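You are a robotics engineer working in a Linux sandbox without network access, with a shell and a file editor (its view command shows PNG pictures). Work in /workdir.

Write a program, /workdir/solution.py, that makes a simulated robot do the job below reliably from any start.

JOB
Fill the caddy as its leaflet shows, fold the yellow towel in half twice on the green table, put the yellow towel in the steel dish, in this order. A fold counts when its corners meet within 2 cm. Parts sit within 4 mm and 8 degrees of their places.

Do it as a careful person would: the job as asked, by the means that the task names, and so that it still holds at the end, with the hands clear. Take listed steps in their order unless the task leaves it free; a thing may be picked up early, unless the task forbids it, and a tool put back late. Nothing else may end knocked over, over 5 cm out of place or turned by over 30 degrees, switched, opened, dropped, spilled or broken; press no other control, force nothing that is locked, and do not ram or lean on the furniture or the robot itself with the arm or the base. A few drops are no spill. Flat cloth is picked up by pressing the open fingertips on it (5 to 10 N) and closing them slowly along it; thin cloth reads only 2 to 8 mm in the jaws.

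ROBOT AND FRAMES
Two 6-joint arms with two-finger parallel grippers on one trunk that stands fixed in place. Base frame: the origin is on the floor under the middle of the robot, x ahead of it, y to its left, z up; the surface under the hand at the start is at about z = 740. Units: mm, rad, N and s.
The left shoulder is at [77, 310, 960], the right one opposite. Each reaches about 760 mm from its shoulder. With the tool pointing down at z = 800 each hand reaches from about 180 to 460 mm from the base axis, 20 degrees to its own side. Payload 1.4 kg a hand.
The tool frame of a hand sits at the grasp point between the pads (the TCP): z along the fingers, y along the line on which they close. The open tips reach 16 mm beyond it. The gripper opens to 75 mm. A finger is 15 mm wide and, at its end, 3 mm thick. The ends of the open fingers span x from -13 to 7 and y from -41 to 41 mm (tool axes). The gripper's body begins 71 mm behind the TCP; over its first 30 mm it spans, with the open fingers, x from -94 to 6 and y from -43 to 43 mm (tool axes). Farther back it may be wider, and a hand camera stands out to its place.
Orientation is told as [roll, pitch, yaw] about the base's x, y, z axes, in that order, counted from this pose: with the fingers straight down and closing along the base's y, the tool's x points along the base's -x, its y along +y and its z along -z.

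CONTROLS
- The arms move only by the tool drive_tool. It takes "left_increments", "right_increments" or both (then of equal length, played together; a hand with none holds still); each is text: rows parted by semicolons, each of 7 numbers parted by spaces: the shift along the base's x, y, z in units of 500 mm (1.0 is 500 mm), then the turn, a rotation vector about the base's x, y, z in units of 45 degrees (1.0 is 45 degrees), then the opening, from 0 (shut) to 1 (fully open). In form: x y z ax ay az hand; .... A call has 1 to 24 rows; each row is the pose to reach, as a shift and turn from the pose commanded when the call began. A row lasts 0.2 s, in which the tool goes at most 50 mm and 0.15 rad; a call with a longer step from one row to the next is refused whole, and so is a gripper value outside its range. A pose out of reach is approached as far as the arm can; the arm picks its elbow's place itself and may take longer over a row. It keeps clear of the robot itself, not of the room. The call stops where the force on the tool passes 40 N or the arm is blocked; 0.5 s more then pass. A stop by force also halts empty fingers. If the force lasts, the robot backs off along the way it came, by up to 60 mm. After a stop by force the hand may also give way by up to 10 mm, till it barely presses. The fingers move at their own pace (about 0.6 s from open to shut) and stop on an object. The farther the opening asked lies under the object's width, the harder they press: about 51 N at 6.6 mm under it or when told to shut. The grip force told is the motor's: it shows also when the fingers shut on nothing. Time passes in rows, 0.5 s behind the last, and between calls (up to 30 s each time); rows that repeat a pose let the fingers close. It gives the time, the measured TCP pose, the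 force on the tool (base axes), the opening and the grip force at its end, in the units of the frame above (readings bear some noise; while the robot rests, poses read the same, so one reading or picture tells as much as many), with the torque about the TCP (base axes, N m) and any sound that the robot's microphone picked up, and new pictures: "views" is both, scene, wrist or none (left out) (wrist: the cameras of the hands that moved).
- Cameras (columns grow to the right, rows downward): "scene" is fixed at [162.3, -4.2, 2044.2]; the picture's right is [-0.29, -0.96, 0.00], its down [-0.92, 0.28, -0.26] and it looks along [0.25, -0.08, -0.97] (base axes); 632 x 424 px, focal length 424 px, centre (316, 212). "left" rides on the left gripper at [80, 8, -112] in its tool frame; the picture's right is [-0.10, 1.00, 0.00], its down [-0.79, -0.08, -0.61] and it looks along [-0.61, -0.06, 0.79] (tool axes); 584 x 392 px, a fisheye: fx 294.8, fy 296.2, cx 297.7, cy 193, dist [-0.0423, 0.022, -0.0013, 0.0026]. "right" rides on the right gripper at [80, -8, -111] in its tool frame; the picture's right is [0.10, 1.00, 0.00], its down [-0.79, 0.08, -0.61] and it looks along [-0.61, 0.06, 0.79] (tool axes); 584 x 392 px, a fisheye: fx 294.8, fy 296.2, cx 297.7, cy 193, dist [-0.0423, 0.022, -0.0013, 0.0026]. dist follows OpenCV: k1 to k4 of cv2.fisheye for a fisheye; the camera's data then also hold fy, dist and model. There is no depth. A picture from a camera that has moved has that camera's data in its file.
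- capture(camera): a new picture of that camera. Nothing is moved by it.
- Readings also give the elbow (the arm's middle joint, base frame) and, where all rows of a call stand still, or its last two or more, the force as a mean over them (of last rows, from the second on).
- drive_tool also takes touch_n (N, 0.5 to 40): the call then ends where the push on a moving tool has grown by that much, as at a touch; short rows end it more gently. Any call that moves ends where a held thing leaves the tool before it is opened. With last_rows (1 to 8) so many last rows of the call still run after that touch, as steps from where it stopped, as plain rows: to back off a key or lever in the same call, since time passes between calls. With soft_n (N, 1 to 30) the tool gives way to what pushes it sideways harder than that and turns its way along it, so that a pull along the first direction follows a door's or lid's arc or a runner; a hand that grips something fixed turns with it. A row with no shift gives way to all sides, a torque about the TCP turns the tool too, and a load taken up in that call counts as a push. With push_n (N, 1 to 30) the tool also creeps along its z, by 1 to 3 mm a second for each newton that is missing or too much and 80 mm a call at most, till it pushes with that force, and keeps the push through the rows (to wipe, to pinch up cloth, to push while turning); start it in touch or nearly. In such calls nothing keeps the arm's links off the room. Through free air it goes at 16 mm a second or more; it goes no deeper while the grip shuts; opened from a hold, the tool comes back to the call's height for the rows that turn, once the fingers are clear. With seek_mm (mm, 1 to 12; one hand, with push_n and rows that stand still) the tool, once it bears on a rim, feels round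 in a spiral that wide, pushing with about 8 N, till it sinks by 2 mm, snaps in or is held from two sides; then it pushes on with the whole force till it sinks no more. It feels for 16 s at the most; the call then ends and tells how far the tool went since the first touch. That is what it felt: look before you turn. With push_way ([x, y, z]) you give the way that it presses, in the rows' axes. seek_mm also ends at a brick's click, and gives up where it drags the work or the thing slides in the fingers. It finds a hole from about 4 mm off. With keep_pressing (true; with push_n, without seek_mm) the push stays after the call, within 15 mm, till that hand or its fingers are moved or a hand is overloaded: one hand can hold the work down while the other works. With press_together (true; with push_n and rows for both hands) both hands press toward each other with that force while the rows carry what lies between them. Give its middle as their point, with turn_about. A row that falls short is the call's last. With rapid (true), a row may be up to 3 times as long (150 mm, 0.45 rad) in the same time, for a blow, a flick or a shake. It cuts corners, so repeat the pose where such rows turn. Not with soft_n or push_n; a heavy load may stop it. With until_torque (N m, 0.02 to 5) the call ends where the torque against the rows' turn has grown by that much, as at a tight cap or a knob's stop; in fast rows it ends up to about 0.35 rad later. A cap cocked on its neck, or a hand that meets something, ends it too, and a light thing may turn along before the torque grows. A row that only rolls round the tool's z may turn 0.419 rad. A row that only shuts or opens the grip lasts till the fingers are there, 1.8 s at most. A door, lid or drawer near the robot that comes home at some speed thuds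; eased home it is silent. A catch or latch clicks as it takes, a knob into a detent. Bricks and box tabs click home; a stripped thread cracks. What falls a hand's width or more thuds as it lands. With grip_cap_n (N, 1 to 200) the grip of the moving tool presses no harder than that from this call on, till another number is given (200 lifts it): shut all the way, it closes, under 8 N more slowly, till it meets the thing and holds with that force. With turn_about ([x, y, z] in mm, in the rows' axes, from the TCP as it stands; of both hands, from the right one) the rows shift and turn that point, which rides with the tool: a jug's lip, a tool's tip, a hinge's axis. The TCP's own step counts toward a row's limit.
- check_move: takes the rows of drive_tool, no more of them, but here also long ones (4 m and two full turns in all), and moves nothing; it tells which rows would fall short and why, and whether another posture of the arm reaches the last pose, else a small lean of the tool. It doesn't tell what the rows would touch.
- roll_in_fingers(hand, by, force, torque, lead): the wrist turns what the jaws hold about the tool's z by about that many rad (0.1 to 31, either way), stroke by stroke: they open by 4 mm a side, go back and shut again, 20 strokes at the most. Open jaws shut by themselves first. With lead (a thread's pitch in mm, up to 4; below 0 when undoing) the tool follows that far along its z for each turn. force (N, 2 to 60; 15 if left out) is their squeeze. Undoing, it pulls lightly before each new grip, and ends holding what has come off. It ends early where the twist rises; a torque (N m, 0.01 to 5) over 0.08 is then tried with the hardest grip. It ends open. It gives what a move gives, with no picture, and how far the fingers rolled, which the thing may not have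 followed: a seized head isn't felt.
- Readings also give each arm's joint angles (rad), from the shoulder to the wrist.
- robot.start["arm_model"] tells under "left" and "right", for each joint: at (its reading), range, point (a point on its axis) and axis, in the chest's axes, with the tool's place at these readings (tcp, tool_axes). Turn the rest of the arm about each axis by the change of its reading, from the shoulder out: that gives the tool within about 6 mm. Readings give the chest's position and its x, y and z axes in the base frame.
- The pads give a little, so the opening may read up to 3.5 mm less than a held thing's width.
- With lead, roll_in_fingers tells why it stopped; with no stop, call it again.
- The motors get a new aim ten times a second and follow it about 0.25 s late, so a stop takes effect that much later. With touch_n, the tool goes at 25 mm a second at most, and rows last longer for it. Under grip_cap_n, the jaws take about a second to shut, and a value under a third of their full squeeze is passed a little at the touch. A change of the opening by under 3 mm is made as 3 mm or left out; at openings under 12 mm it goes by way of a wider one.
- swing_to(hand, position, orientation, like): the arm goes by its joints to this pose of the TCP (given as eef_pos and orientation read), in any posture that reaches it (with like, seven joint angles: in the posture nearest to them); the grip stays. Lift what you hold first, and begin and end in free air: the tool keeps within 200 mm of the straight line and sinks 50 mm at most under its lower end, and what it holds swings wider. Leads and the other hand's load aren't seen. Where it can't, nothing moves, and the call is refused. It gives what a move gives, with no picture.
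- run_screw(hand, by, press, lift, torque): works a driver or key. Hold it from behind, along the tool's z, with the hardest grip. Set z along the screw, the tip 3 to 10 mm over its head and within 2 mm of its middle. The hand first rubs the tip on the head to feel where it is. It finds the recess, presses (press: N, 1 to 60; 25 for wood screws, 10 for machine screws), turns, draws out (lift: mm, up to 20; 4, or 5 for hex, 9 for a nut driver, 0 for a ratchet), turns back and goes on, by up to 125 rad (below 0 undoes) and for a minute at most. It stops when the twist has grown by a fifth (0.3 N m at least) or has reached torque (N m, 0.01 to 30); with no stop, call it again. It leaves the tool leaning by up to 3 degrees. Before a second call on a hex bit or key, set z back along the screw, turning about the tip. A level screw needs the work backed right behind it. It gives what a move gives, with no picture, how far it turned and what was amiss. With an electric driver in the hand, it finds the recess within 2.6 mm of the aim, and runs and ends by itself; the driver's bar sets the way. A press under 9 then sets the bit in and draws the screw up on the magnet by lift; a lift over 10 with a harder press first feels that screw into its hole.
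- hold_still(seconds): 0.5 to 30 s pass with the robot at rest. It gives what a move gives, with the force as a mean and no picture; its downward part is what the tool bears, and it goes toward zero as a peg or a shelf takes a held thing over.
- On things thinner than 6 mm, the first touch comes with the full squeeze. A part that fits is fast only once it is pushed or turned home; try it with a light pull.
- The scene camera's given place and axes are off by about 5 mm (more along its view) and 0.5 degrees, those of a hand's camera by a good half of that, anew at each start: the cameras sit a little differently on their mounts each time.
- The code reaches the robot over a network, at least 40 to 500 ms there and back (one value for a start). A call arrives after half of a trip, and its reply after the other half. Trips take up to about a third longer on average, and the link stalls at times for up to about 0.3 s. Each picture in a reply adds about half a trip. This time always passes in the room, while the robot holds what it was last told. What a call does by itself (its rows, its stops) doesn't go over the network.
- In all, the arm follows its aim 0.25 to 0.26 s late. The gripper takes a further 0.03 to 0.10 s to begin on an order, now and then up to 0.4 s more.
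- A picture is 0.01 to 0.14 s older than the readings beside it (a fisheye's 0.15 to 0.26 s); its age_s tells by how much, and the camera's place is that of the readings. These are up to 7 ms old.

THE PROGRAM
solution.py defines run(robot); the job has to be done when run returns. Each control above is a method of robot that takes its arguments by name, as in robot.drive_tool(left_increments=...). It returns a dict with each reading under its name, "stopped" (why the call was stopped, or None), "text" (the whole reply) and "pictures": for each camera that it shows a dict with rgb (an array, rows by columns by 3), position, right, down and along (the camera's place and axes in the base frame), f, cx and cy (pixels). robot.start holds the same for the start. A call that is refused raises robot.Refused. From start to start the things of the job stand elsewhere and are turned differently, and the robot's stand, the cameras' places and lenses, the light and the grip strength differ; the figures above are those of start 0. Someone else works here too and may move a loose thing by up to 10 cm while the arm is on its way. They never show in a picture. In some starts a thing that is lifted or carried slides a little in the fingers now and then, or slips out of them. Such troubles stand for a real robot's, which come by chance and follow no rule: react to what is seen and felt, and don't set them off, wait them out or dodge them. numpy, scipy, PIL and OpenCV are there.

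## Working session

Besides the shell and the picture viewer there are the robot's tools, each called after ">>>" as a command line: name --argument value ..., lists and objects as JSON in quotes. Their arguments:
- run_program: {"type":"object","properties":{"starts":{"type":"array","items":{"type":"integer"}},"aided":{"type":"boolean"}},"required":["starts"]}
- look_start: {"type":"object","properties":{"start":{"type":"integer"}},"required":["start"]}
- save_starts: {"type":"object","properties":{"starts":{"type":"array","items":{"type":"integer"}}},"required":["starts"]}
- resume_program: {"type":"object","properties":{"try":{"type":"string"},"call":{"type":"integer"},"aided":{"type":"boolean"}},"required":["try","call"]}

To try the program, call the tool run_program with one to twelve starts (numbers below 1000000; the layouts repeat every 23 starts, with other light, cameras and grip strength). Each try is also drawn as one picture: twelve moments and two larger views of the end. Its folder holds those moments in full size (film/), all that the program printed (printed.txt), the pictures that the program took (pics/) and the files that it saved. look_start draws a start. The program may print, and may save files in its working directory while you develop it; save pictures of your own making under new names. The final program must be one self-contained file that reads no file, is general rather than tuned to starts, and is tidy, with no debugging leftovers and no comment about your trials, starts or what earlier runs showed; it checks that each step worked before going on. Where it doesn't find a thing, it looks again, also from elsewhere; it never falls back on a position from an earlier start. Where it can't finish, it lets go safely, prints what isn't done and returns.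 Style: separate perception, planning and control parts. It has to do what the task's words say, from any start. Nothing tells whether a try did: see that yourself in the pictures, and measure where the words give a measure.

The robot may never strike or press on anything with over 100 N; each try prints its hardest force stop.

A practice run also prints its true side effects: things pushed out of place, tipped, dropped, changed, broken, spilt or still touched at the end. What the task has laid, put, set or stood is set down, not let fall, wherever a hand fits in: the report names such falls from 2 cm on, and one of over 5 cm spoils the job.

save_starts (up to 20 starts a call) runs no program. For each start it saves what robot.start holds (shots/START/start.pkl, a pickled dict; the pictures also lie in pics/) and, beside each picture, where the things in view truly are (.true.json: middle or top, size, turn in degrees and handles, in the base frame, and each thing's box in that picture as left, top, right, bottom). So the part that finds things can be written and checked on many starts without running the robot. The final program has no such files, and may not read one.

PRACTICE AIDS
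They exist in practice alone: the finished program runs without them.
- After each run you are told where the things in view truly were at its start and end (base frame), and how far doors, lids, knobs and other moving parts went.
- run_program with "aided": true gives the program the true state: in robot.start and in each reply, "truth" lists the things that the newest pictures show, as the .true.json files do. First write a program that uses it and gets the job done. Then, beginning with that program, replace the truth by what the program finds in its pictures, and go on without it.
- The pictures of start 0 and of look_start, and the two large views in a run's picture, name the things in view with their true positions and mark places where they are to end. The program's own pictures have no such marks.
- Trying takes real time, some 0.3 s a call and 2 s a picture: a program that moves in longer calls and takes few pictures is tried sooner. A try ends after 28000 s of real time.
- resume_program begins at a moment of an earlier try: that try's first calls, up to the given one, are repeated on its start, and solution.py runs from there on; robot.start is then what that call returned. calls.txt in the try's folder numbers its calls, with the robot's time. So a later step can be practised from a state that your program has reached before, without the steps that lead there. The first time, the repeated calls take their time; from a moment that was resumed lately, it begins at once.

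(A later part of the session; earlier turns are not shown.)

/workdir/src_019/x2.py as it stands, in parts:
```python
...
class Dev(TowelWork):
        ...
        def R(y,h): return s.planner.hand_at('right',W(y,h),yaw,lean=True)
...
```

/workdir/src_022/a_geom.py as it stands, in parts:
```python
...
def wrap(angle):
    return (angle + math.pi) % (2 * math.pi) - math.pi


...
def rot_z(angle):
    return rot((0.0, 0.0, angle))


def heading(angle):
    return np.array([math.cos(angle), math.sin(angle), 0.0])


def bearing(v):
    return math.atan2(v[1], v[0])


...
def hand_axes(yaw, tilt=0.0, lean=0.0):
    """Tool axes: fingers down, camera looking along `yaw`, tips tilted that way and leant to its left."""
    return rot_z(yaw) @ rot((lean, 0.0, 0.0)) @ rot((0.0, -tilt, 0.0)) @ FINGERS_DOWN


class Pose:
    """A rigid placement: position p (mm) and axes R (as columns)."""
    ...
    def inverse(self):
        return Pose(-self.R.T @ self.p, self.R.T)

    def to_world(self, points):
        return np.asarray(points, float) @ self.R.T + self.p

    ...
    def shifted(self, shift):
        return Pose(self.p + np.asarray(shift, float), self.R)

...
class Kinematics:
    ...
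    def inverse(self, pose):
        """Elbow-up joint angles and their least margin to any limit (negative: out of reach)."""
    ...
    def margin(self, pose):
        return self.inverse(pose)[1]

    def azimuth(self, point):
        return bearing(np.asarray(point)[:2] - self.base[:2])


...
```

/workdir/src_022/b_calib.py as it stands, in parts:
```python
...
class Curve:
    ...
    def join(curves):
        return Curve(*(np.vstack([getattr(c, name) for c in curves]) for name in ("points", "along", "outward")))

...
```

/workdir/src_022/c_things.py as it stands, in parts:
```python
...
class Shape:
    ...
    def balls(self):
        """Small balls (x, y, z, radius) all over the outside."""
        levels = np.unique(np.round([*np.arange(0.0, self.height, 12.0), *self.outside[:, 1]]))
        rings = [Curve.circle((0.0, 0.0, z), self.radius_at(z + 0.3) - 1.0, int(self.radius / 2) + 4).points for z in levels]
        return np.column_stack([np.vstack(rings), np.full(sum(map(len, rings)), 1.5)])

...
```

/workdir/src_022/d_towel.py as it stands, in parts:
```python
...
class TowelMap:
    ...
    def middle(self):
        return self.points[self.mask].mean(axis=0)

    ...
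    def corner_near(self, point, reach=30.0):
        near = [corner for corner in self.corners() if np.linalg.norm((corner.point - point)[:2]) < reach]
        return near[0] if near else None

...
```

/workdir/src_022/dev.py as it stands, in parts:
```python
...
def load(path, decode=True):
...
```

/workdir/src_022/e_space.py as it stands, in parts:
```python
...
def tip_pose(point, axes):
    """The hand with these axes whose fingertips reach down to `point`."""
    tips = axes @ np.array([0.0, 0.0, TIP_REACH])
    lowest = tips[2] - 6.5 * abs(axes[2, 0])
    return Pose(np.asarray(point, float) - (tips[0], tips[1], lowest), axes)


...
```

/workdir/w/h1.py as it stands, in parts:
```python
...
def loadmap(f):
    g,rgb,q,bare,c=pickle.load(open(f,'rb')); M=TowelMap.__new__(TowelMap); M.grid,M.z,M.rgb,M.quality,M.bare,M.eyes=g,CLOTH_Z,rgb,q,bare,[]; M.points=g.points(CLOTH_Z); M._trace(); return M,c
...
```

```bash
cd /tmp/rp; cat > /workdir/w/r2.py <<'E'
import sys; sys.path.insert(0,'/workdir/src')
from x2 import *
op=pickle.load(open('/workdir/runs/022_start50/state_caddy.pkl','rb'))[0]; sp=op.space
def lean_need(s,p,yaw,t):
    k=sp.kinematics[s]; az=k.azimuth(p)
    for m in np.arange(0,1.3,.05):
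        if k.margin(tip_pose(p,rot(-m*heading(az+math.pi/2))@hand_axes(yaw,t)))>.13: return m
    return 9.9
def lev(s,p,yaw,ts):
    k=sp.kinematics[s]; return [(t,P) for t in ts for P in [tip_pose(p,hand_axes(yaw,t))] if min(k.margin(P),k.margin(P.shifted(45*UP))+.04)>.13]
for phi in (30,35,40,45,50):
    print('phi1',phi,'  (apex lean right, f1 tilt L,R | f2 tilt L,R, q6 margin)')
    for x in (270,300,330):
        row=[]
        for y in (-90,-60,-30,0,30):
            a=math.radians(phi); S=np.array([x,y,743.]); L1=Pose(S,rot_z(a)); L1=L1.shifted(L1.R@(0,-139,0)); L2=Pose(S,rot_z(a-math.pi/2)); L2=L2.shifted(L2.R@(0,97,0))
            yw=lambda L,s:bearing(-OUTWARD[s]*L.R[:,1])
            ap=lean_need('right',L1.to_world((215,-121,135)),yw(L1,'right'),0)
            f1=[min((t for t,P in lev(s,L1.to_world((22,OUTWARD[s]*121,2)),yw(L1,s),np.arange(-.4,.7,.1))),key=abs,default=9.9) for s in SIDES]
            o={s:lev(s,L2.to_world((32,OUTWARD[s]*76,6)),yw(L2,s),np.arange(-.1,.71,.1)) for s in SIDES}
            r=[(max(abs(t),abs(u)),t,u,2.06-abs(sp.kinematics['left'].inverse(P)[0][5])) for t,P in o['left'] for u,Q in o['right'] if sp.gap(sp.balls('left',P,52.),sp.balls('right',Q,10.))>30]
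            row.append('%.2f %+.1f%+.1f|'%(ap,*f1)+('      -      ' if not r else '%+.1f%+.1f q%.2f'%min(r)[1:]))
        print(x,'  '.join(row))
E
python /workdir/w/r2.py
```

```text
phi1 30   (apex lean right, f1 tilt L,R | f2 tilt L,R, q6 margin)
270 0.15 -0.0-0.2|+0.2+0.6 q0.17  0.15 -0.0-0.0|-0.1+0.7 q0.24  0.20 -0.0-0.0|-0.1+0.7 q0.20  0.25 -0.0-0.0|-0.1+0.7 q0.14  0.30 -0.0-0.0|      -      
300 0.25 +0.1-0.2|-0.1+0.7 q0.24  0.25 -0.0-0.0|-0.1+0.7 q0.20  0.30 -0.0-0.0|-0.1+0.7 q0.15  0.35 -0.0-0.0|      -        0.40 -0.0-0.0|      -      
330 0.35 +0.1-0.3|      -        0.40 -0.0-0.1|-0.1+0.7 q0.16  0.40 -0.0-0.0|      -        0.45 -0.0-0.0|      -        0.50 -0.0-0.0|      -      
phi1 35   (apex lean right, f1 tilt L,R | f2 tilt L,R, q6 margin)
270 0.20 -0.0-0.3|+0.4+0.4 q0.15  0.20 -0.0-0.1|+0.3+0.5 q0.15  0.25 -0.0-0.0|+0.2+0.6 q0.14  0.30 -0.0-0.0|-0.1+0.7 q0.22  0.35 -0.0-0.0|-0.1+0.7 q0.16
300 0.30 +0.1-0.4|+0.2+0.6 q0.21  0.30 -0.0-0.2|+0.2+0.6 q0.16  0.35 -0.0-0.0|-0.1+0.7 q0.23  0.40 -0.0-0.0|-0.1+0.7 q0.17  0.45 -0.0-0.0|      -      
330 0.40 +0.1+9.9|-0.1+0.7 q0.28  0.45 -0.0-0.2|-0.1+0.7 q0.23  0.45 -0.0-0.1|-0.1+0.7 q0.19  0.50 -0.0-0.0|-0.1+0.7 q0.13  0.55 -0.0-0.0|      -      
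phi1 40   (apex lean right, f1 tilt L,R | f2 tilt L,R, q6 margin)
270 0.25 -0.0+9.9|+0.4+0.4 q0.23  0.25 -0.0-0.3|+0.4+0.4 q0.17  0.30 -0.0-0.1|+0.3+0.5 q0.17  0.35 -0.0-0.0|+0.2+0.6 q0.16  0.40 -0.0-0.0|-0.1+0.7 q0.23
300 9.90 +0.1+9.9|+0.4+0.4 q0.19  0.35 -0.0-0.4|+0.4+0.4 q0.14  0.40 -0.0-0.2|+0.3+0.5 q0.13  0.45 -0.0-0.0|-0.1+0.7 q0.25  0.50 -0.0-0.0|-0.1+0.7 q0.19
330 9.90 +0.1+9.9|-0.1+0.7 q0.36  0.45 -0.0+9.9|+0.3+0.5 q0.15  0.50 -0.0-0.2|+0.2+0.6 q0.14  0.55 -0.0-0.1|-0.1+0.7 q0.21  0.60 -0.0-0.0|-0.1+0.7 q0.15
phi1 45   (apex lean right, f1 tilt L,R | f2 tilt L,R, q6 margin)
270 9.90 -0.0+9.9|+0.4+0.4 q0.31  0.30 -0.0+9.9|+0.4+0.4 q0.25  0.35 -0.0-0.3|+0.4+0.4 q0.19  0.40 -0.0-0.1|+0.3+0.5 q0.18  0.45 -0.0-0.0|+0.2+0.6 q0.16
300 9.90 -0.0+9.9|+0.4+0.4 q0.27  9.90 -0.0+9.9|+0.4+0.4 q0.21  0.45 -0.0-0.4|+0.4+0.4 q0.15  0.50 -0.0-0.2|+0.3+0.5 q0.14  0.55 -0.0-0.0|-0.1+0.7 q0.26
330 9.90 +0.1+9.9|+0.3+0.5 q0.28  9.90 -0.0+9.9|+0.4+0.4 q0.18  0.55 -0.0+9.9|+0.3+0.5 q0.17  0.60 -0.0-0.3|+0.2+0.6 q0.16  0.65 -0.0-0.1|-0.1+0.7 q0.23
phi1 50   (apex lean right, f1 tilt L,R | f2 tilt L,R, q6 margin)
270 9.90 -0.0+9.9|+0.4+0.4 q0.39  9.90 -0.0+9.9|+0.4+0.4 q0.33  0.40 -0.0+9.9|+0.4+0.4 q0.26  0.45 -0.0-0.3|+0.4+0.4 q0.19  0.50 -0.0-0.1|+0.3+0.5 q0.18
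300 9.90 -0.0+9.9|+0.4+0.4 q0.35  9.90 -0.0+9.9|+0.4+0.4 q0.29  9.90 -0.0+9.9|+0.4+0.4 q0.23  0.55 -0.0-0.4|+0.4+0.4 q0.16  0.60 -0.0-0.2|+0.3+0.5 q0.15
330 9.90 +0.1+9.9|+0.4+0.4 q0.32  9.90 -0.0+9.9|+0.4+0.4 q0.26  9.90 -0.0+9.9|+0.4+0.4 q0.20  9.90 -0.0+9.9|+0.4+0.4 q0.13  0.75 -0.0-0.3|+0.2+0.6 q0.17
```

```bash
cd /tmp/rp; cat > /workdir/w/d1.py <<'E'
"""drags between consecutive maps: dragged true corner, trailing corner, model"""
import sys,glob; sys.path.insert(0,'/workdir/w'); sys.path.insert(0,'/workdir/src')
from x2 import *; from h1 import loadmap
for r in sorted(glob.glob('/workdir/runs/022*'))+sorted(glob.glob('/workdir/runs/01[89]*')):
    ms=sorted(glob.glob(r+'/map_*.pkl'))[:2]
    if len(ms)<2: continue
    (A,a),(B,b)=[loadmap(m)[:2] for m in ms]; a,b=np.array(a),np.array(b)
    f=lambda M,p:(lambda c:round(c.flaw,1) if c else '-')(M.corner_near(p,15))
    d=b[2]-a[2]; away=bearing(a[2]-A.middle); c=A.corner_near(a[2],15)
    print(r[14:],'mid',A.middle[:2].round(),'c2',a[2][:2].round(),f(A,a[2]),'away %4.0f'%np.degrees(away),'hem %4.0f'%(np.degrees(bearing(-c.behind)) if c else 0),'pull %3.0f'%np.linalg.norm(d),'turn %4.0f'%np.degrees(wrap(bearing(d)-away)),'-> c1',f(B,b[1]),'c2',f(B,b[2]),'span %3.0f'%np.linalg.norm(b[1]-b[2]),'hemdir-pull %4.0f'%np.degrees(wrap(bearing(b[2]-b[1])-bearing(d))),'bulk %3.0f %4.0f'%(np.linalg.norm(B.middle-b[2]),np.degrees(wrap(bearing(b[2]-B.middle)-bearing(d)))))
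E
python /workdir/w/d1.py
```

```text
022_start46 mid [ 478. -206.] c2 [ 489. -355.] 0.9 away  -86 hem  -52 pull 225 turn   78 -> c1 0.8 c2 1.0 span 267 hemdir-pull   10 bulk 204  -30
022_start47 mid [ 536. -248.] c2 [ 591. -372.] 1.3 away  -66 hem  -37 pull 185 turn   10 -> c1 2.6 c2 1.2 span 268 hemdir-pull   21 bulk 228   -6
022_start48 mid [494. -51.] c2 [ 562. -187.] 1.1 away  -64 hem  -26 pull 193 turn   35 -> c1 0.7 c2 - span 264 hemdir-pull   22 bulk 219  -15
022_start49 mid [ 339. -314.] c2 [ 346. -468.] 0.9 away  -88 hem  -55 pull 233 turn   79 -> c1 0.6 c2 0.8 span 266 hemdir-pull    8 bulk 198  -27
022_start50 mid [ 450. -170.] c2 [ 457. -333.] 0.9 away  -88 hem  -58 pull 230 turn   66 -> c1 0.6 c2 0.6 span 261 hemdir-pull   13 bulk 205  -26
022_start51 mid [ 448. -230.] c2 [ 440. -371.] 3.6 away  -93 hem  -92 pull   0 turn   93 -> c1 3.8 c2 3.8 span 147 hemdir-pull  -51 bulk 141  -94
022_start52 mid [420. -98.] c2 [ 430. -234.] 0.9 away  -86 hem  -54 pull 246 turn   74 -> c1 0.8 c2 0.8 span 268 hemdir-pull   13 bulk 211  -26
022_start53 mid [ 475. -207.] c2 [ 490. -356.] 1.5 away  -84 hem  -45 pull 193 turn   46 -> c1 2.4 c2 1.1 span 262 hemdir-pull    6 bulk 215  -24
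022_start54 mid [415. -82.] c2 [ 417. -231.] 0.8 away  -89 hem  -57 pull 224 turn   65 -> c1 0.8 c2 0.8 span 255 hemdir-pull    9 bulk 209  -27
022_start55 mid [ 429. -215.] c2 [ 491. -346.] 0.9 away  -65 hem  -27 pull 202 turn   61 -> c1 0.5 c2 0.7 span 262 hemdir-pull    9 bulk 215  -28
022_start56 mid [ 440. -152.] c2 [ 480. -294.] 1.0 away  -74 hem  -41 pull 201 turn   65 -> c1 0.5 c2 1.0 span 266 hemdir-pull   13 bulk 210  -24
022_start57 mid [ 471. -101.] c2 [ 456. -246.] 1.4 away  -96 hem  -64 pull 241 turn   88 -> c1 - c2 1.4 span 262 hemdir-pull    6 bulk 216  -28
018_start0 mid [ 484. -205.] c2 [ 489. -355.] 0.6 away  -88 hem  -47 pull 204 turn   76 -> c1 0.8 c2 0.6 span 269 hemdir-pull    8 bulk 202  -31
018_start1 mid [ 536. -248.] c2 [ 591. -372.] 1.2 away  -66 hem  -38 pull 190 turn    7 -> c1 2.5 c2 1.2 span 269 hemdir-pull   22 bulk 219   -6
018_start10 mid [ 443. -147.] c2 [ 480. -294.] 1.2 away  -76 hem  -41 pull 199 turn   54 -> c1 0.7 c2 0.7 span 271 hemdir-pull   17 bulk 215  -19
018_start2 mid [498. -51.] c2 [ 562. -187.] 0.7 away  -65 hem  -30 pull 370 turn -149 -> c1 - c2 1.0 span 175 hemdir-pull   97 bulk 149   50
018_start21 mid [ 465. -157.] c2 [ 439. -304.] 1.1 away -100 hem  -70 pull 199 turn   67 -> c1 0.6 c2 0.6 span 209 hemdir-pull    9 bulk 193  -33
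018_start4 mid [ 450. -167.] c2 [ 457. -333.] 1.9 away  -88 hem  -57 pull 417 turn -160 -> c1 - c2 - span  79 hemdir-pull  150 bulk 109   52
018_start5 mid [ 450. -228.] c2 [ 440. -371.] 3.2 away  -94 hem  -83 pull 177 turn  139 -> c1 1.2 c2 1.4 span 248 hemdir-pull  -42 bulk 190  -82
018_start8 mid [413. -84.] c2 [ 417. -231.] 1.4 away  -89 hem  -57 pull 206 turn   51 -> c1 1.7 c2 3.4 span 253 hemdir-pull    0 bulk 220  -25
018_start9 mid [ 430. -211.] c2 [ 491. -346.] 1.2 away  -66 hem  -28 pull 211 turn   59 -> c1 - c2 - span 272 hemdir-pull   17 bulk 220  -22
019_start34 mid [ 470. -102.] c2 [ 456. -246.] 1.0 away  -96 hem  -64 pull 217 turn   80 -> c1 - c2 2.4 span 246 hemdir-pull    5 bulk 209  -26
019_start35 mid [ 461. -306.] c2 [ 488. -469.] - away  -80 hem    0 pull 189 turn  144 -> c1 - c2 - span 235 hemdir-pull  -71 bulk 164 -110
019_start36 mid [ 368. -224.] c2 [ 309. -368.] 0.9 away -112 hem  -86 pull 229 turn   98 -> c1 0.8 c2 - span 252 hemdir-pull   -0 bulk 193  -37
019_start39 mid [ 510. -143.] c2 [ 490. -291.] 1.0 away  -98 hem  -65 pull 227 turn   90 -> c1 1.0 c2 - span 259 hemdir-pull    4 bulk 205  -32
019_start40 mid [ 484. -310.] c2 [ 458. -457.] 1.2 away -100 hem  -66 pull 236 turn   79 -> c1 0.6 c2 0.8 span 260 hemdir-pull    8 bulk 198  -29
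019_start43 mid [ 430. -135.] c2 [ 490. -287.] 1.2 away  -68 hem  -37 pull 192 turn   37 -> c1 2.3 c2 2.2 span 267 hemdir-pull    6 bulk 235  -19
019_start44 mid [ 465. -157.] c2 [ 439. -304.] 0.9 away -100 hem  -69 pull 238 turn   72 -> c1 0.5 c2 1.6 span 270 hemdir-pull    0 bulk 224  -29
019_start45 mid [ 517. -222.] c2 [ 522. -372.] 1.8 away  -88 hem  -50 pull 204 turn  131 -> c1 - c2 1.6 span 238 hemdir-pull  -40 bulk 164  -73
```

```bash
cd /workdir; wc -l src/*.py
```

```text
   218 src/a_geom.py
   502 src/b_calib.py
   359 src/c_things.py
   143 src/d_scene.py
   225 src/d_towel.py
    36 src/dev.py
   253 src/e_cloth.py
   171 src/e_space.py
   179 src/e_transfer.py
   154 src/f_rig.py
   112 src/g_moves.py
   341 src/h_caddy.py
   412 src/i_towel.py
    46 src/m0.py
   101 src/x0.py
    51 src/x1.py
    55 src/x2.py
    45 src/x3.py
  3403 total
```

```bash
cd /workdir; cat src/e_cloth.py
```

```text
from e_transfer import *  # build: drop

# ======================================================================================
# Planning: pinching, dragging and folding cloth
# ======================================================================================
PINCH_OPENING = 40.0
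EDGE_INSET, END_INSET = 16.0, 8.0
SIGHT_HEIGHT = 90.0
FLAP_OPENING = 52.0
OUTWARD = {"left": 1.0, "right": -1.0}
# Holding a hem, the hands face each other; the right one leans back to make room.
HEM_TILTS = {"left": 0.0, "right": 0.2}
# Dragged by a corner, the bulk of the cloth follows this far behind, with the short hem at this angle to it.
TRAIL, TRAIL_ANGLE = 200.0, 0.74


def tilt_of(pose):
    """The angle between the pose's z axis and the vertical."""
    return math.acos(min(1.0, abs(pose.R[2, 2])))


def polyline(points, spacing):
    """Points along the straight lines through these, at most `spacing` apart, without the first one."""
    return np.vstack([np.linspace(start, end, 2 + int(np.linalg.norm(end - start) / spacing))[1:]
                      for start, end in zip(points[:-1], points[1:])])


def trail(path, bulk):
    """Where the bulk of the cloth is while a corner goes along the path."""
    places = []
    for point in path:
        bulk = point + (bulk - point) * min(1.0, TRAIL / (np.linalg.norm(bulk - point) + 1e-6))
        places.append(bulk)
    return np.array(places)


class Pinch:
    """Two fingertips that stand on the cloth at a corner and close across its hem "ahead" or "behind".

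    The hand looks along that hem (sense 1) or back (sense -1), with its tips tilted that way by `tilt` at least.
    """

    def __init__(self, side, corner, hem, sense=1.0, tilt=0.0, opening=PINCH_OPENING):
        self.side, self.corner, self.hem, self.sense, self.tilt, self.opening = side, corner, hem, sense, tilt, opening
        along, beside = (corner.ahead, corner.behind) if hem == "ahead" else (corner.behind, corner.ahead)
        self.inward, self.yaw = unit(beside - (beside @ along) * along), bearing(sense * along)
        self.depth = opening + END_INSET
        self.inset = EDGE_INSET + self.depth * np.clip((beside @ along) / max(beside @ self.inward, 0.1), 0.0, 0.5)
        self.inner = at_height(corner.point + self.inset * along + self.depth * self.inward, CLOTH_Z - 2.0)
        self.point = self.inner - opening / 2 * self.inward

    def anew(self, corner, opening):
        return Pinch(self.side, corner, self.hem, self.sense, self.tilt, opening)


class Drag:
    """A corner's way over the table, as the poses of the hand that has pinched it."""

    def __init__(self, pinch, way, cost):
        self.pinch, self.way, self.cost = pinch, way, cost


class ClothPlanner:
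    """Chooses where the towel is folded, and the hands' poses on it."""

    def __init__(self, space):
        self.space, self.scene = space, space.scene

    def site(self):
        """The middle of the folded towel's near side, and the least y of the caddy's middle that leaves room for it."""
        table, dish = self.scene.calibration.table.p, self.scene.things["dish"].pose
        dish_edge = dish.p[1] + np.abs(dish.R[1, :2]) @ DISH_HALF[:2]
        room = TOWEL_WIDTH / 2 + 80.0 + CADDY_HALF[0]
        farthest = table[1] + TABLE_HALF[1] - CADDY_HALF[0] - 30.0
        y = max(min(-70.0, farthest - room), dish_edge + TOWEL_WIDTH / 2 + 80.0)
        return Pose((max(305.0, table[0] - TABLE_HALF[0] + 75.0), y, CLOTH_Z), np.eye(3)), min(y + room, farthest)

    def hand_at(self, side, point, yaw, tilt=0.0, rise=0.0, lean=False, most=0.85):
        """The hand with its fingertips at the point, tilted as much more as it takes to reach there and `rise` higher.

        Without `lean` it tilts about the line on which the fingers close, so that both tips stay level.
        None if `most` is not enough.
        """
        azimuth = self.space.kinematics[side].azimuth(point)
        for more in np.arange(0.0, most + 0.01, 0.05):
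            axes = (rot(-more * heading(azimuth + math.pi / 2)) @ hand_axes(yaw, tilt) if lean
                    else hand_axes(yaw, tilt + more * np.sign(math.cos(yaw - azimuth))))
            pose = tip_pose(point, axes)
            if self.space.reaches(side, pose, 0.12) and self.space.reaches(side, pose.shifted(rise * UP), 0.08):
                return pose
        return None

    def free(self, side, pose, opening=PINCH_OPENING, *ignore):
        return self.space.clearance(side, pose, opening, ignore=("towel", "arm", *ignore)) > 6.0

    def pinch_hand(self, pinch):
        """The hand's pose for the pinch, or None."""
        pose = self.hand_at(pinch.side, pinch.point, pinch.yaw, pinch.tilt, 45.0, most=0.65 - pinch.tilt)
        return pose if pose is not None and self.free(pinch.side, pose, pinch.opening) else None

    def drag_way(self, pinch, path, turns):
        """The hand's poses that take the pinched corner along the path and turn it by these angles; or None."""
        way = []
        for point, turn in zip(path, turns):
            last = len(way) == len(path) - 1
            point = at_height(point + rot_z(turn) @ (pinch.inner - pinch.corner.point), CLOTH_Z + 26.0 * (not last))
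            level = self.hand_at(pinch.side, point, pinch.yaw + turn, rise=45.0, most=0.7) if last else None
            way.append(level or self.hand_at(pinch.side, point, pinch.yaw + turn, rise=45.0, lean=True, most=0.7))
            if way[-1] is None or not self.free(pinch.side, way[-1]):
                return None
        return way

    def drag(self, side, corner, hem, path, inwards):
        """The best drag of the corner along the path, with the cloth about toward `inwards` from it; or None.

        A pinch across `hem` is preferred, which leaves the cloth flatter when that hem is pulled.
        """
        turns = np.unwrap([0.0] + [bearing(inward) - bearing(corner.inward) for inward in inwards])[1:]
        shares = np.arange(1, len(path) + 1) / len(path)
        drags = []
        for across, sense in itertools.product(("ahead", "behind"), (1.0, -1.0)):
            pinch = Pinch(side, corner, across, sense)
            first = self.pinch_hand(pinch)
            for slack in (0.0, 0.3, -0.3, 0.6, -0.6, 0.9, -0.9) if first is not None else ():
                way = self.drag_way(pinch, path, turns * np.minimum(3.0 * shares, 1.0) + slack * shares)
                if way is not None:
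                    cost = abs(slack) + 2.0 * tilt_of(first) + tilt_of(way[-1]) + 3.0 * abs(way[-1].R[2, 1])
                    drags.append(Drag(pinch, way, cost + 0.7 * (across != hem)))
                    break
        return min(drags, key=lambda drag: drag.cost, default=None)

    def room(self, points):
        """The distance of each point on the table from its edges and from the things on it."""
        gaps = [thing.distance(points + 5.0 * UP) for name, thing in self.scene.things.items()
                if name != "towel" and name not in self.scene.seated]
        return np.min([*gaps, self.scene.calibration.inside_table(points)], axis=0)

    def stretch(self, towel, corner):
        """The best drag that draws the corner out of the heap, so that its short hem straightens; or None."""
        hem, sign = ("ahead", -1.0) if towel.straight_run(corner, -1.0) > TOWEL_WIDTH + 20.0 else ("behind", 1.0)
        along = unit(getattr(corner, hem) + rot_z(0.8 * sign) @ unit(towel.middle - corner.point))
        anchor = corner.point + 160.0 * along
        choices = []
        for turn, length in itertools.product(np.arange(-0.9, 1.51, 0.15), (130.0, 160.0, 190.0, 220.0, 250.0)):
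            end = corner.point - length * (rot_z(sign * turn) @ along)
            span, back = np.linalg.norm(end - anchor), unit(anchor - end)
            room = self.room(np.linspace(end, end + min(span, TOWEL_WIDTH) * back, 12)).min()
            reach = min(np.linalg.norm((end - kinematics.base)[:2]) for kinematics in self.space.kinematics.values())
            merit = min(span, 350.0) + 1.5 * min(room, 45.0) - 25.0 * abs(turn - 0.4) - 0.4 * max(reach - 580.0, 0.0)
            merit -= max(300.0 - (end + TOWEL_WIDTH * back)[0], 0.0) + 0.02 * length
            if room > 5.0 and reach < 670.0 and span > 300.0:
                choices.append((merit, end, rot_z(-sign * math.pi / 4) @ back))
        for side in SIDES[::-1]:
            for merit, end, inward in sorted(choices, key=lambda choice: -choice[0])[:12]:
                path = polyline([corner.point, end], 60.0)
                drag = self.drag(side, corner, hem, path, [inward] * len(path))
                if drag is not None:
                    return drag
        return None

    def align(self, towel, hem, site):
        """The drag that should leave the hem nearest to where both hands can take it; or None."""
        vias = Grid((280.0, site.p[1] - 360.0), (640.0, site.p[1] + 280.0), 70.0).points(CLOTH_Z).reshape(-1, 3)
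        choices, gaps = [], Heap(towel).gaps
        for end, ahead, via in itertools.product(hem.flat, (15.0, 70.0), [None, *vias[self.room(vias) > 50.0]]):
            corner, goal = getattr(hem, end), site.to_world((ahead, OUTWARD[end] * TOWEL_WIDTH / 2 - 12.0, 0.0))
            path = polyline([corner.point, goal] if via is None else [corner.point, via, goal], 50.0)
            bulk = trail(path, towel.middle)
            spans = np.linalg.norm(bulk - path, axis=1)
            askew = wrap(bearing(bulk[-1] - goal) + OUTWARD[end] * (math.pi / 2 - TRAIL_ANGLE))
            cost = 100.0 * abs(askew) + 1.5 * max(150.0 - spans.min(), 0.0) + TRAIL - spans[-1] + 1.5 * len(path)
            cost += max(120.0 - self.room(bulk[1:]).min(initial=120.0), 0.0) + 0.1 * ahead
            cost += 0.2 * max(path[:, 0].max() - 520.0, 0.0) + 3.0 * max(40.0 - self.room(path).min(), 0.0)
            cost += 0.15 * np.sum(np.maximum(30.0 - towel.grid.lookup(gaps, path[1:4], 30.0), 0.0))
            if np.linalg.norm(bulk[-1] - towel.middle) > 25.0:
                choices.append((cost, corner, "ahead" if end == "left" else "behind", path, bulk - path))
        for cost, *choice in sorted(choices, key=lambda choice: choice[0])[:15]:
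            drags = list(filter(None, (self.drag(side, *choice) for side in SIDES)))
            if drags:
                drag = min(drags, key=lambda drag: drag.cost)
                drag.cost = cost + 20.0 * drag.cost
                return drag
        return None

    def haul(self, towel, site):
        """The hand that takes the heap by its middle and slides it to a handier place, with its two poses; or None."""
        goal = site.to_world((60.0, -10.0, 0.0))
        if np.linalg.norm(goal - towel.middle) < 50.0:
            return None
        for side in SIDES[::-1]:
            yaw = self.space.kinematics[side].azimuth(towel.middle)
            first = self.hand_at(side, towel.middle + 4.0 * UP, yaw, rise=70.0)
            last = first and self.hand_at(side, goal + 4.0 * UP, yaw, tilt_of(first), 70.0)
            if last and self.free(side, first, FULL_OPENING) and self.free(side, last, FULL_OPENING):
                return side, first, last
        return None

    def hem_pinches(self, hem):
        """The pinches with which both hands take the hem, and the left hand's step that straightens it; or None."""
        pinches = [Pinch("left", hem.left, "ahead", tilt=HEM_TILTS["left"]),
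                   Pinch("right", hem.right, "behind", tilt=HEM_TILTS["right"])]
        left, right = map(self.pinch_hand, pinches)
        if hem.along[1] > -0.78 or left is None or right is None:
            return None
        step = -max(TOWEL_WIDTH - hem.span, 0.0) * hem.along
        left = left.shifted(step + 15.0 * UP + PINCH_OPENING / 2 * pinches[0].inward)
        gap = self.space.gap(self.space.balls("left", left, 0.0), self.space.balls("right", right, PINCH_OPENING))
        return (*pinches, step) if gap > 25.0 and self.free("left", left) and self.space.reaches("left", left) else None

    def hem_hands(self, line, insets, ahead, height, lean=True):
        """The hands that hold the hem stretched, `ahead` of this line on the table and `height` above it; or None."""
        hands = {}
        for side in SIDES:
            point = line.to_world((ahead, OUTWARD[side] * (TOWEL_WIDTH / 2 - insets[side] - 1.5), height))
            yaw = bearing(-OUTWARD[side] * line.R[:, 1])
            hands[side] = self.hand_at(side, point, yaw, HEM_TILTS[side], 0.0 if lean else 45.0, lean, 1.1)
        return hands if all(pose is not None and self.free(side, pose, 0.0) for side, pose in hands.items()) else None

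    def flip(self, towel):
        """The right hand's poses that pinch the folded towel's left edge and lay it over on the right one; or None."""
        frame, (length, width) = towel.frame, towel.size
        near, reach = 85.0 - length / 2, width / 2 - FLAP_OPENING - 6.0
        first = self.hand_at("right", frame.to_world((near, reach + FLAP_OPENING / 2, 2.0)), bearing(frame.R[:, 0]), rise=45.0)
        if first is None:
            return None
        stations = ((0.0, reach - 10.0, 35.0, 0.1), (0.0, reach - 45.0, 70.0, 0.3), (-2.0, -15.0, 80.0, 0.55),
                    (-4.0, 21.0 - reach, 55.0, 0.8), (-4.0, -4.0 - reach, 22.0, 0.85))
        way = [tip_pose(frame.to_world((near + x, y, z)), hand_axes(bearing(frame.R[:, 0]), tilt_of(first), lean))
               for x, y, z, lean in stations]
        out = way[-1].shifted(frame.R @ (0.0, -85.0, 30.0))
        poses = [first, *way, out]
        return poses[:-1] if all(self.space.reaches("right", pose) and self.free("right", pose, 70.0) for pose in poses) else None

    def spine_hand(self, towel, opening):
        """The right hand with one fingertip on the twice folded towel and the other on the table beside its spine."""
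        point = towel.frame.to_world((0.0, towel.size[1] / 2 + 8.0 - opening / 2, 2.0))
        level = self.hand_at("right", point, bearing(towel.frame.R[:, 0]), rise=45.0)
        return level and tip_pose(point, hand_axes(bearing(towel.frame.R[:, 0]), tilt_of(level), -math.asin(12.0 / opening)))

    def into_dish(self, hang, width):
        """The right hand's poses that set the hanging towel's edges on the dish's floor and lay it down from there."""
        dish = self.scene.things["dish"].pose
        floor = Pose(at_height(dish.p, DISH_FLOOR), rot_z(wrap(2 * bearing(dish.R[:, 0])) / 2))
        edges = -width / 2 - 6.0
        stations = [(edges, hang + 45.0, -0.3), (edges, hang + 5.0, -0.3)]
        stations += [(edges + (hang + 6.0) * math.sin(angle), 12.0 + (hang - 12.0) * math.cos(angle), -0.3 + 0.08 * angle)
                     for angle in np.radians((25.0, 50.0, 72.0, 90.0))]
        for x, tilt in itertools.product((0.0, 15.0, 25.0), np.arange(0.0, 0.61, 0.05)):
            way = [tip_pose(floor.to_world((x, y, z)), hand_axes(bearing(floor.R[:, 0]), tilt, lean))
                   for y, z, lean in stations]
            if all(self.space.reaches("right", pose, 0.1) and self.free("right", pose, 60.0, "dish") for pose in way):
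                return way
        return None
```

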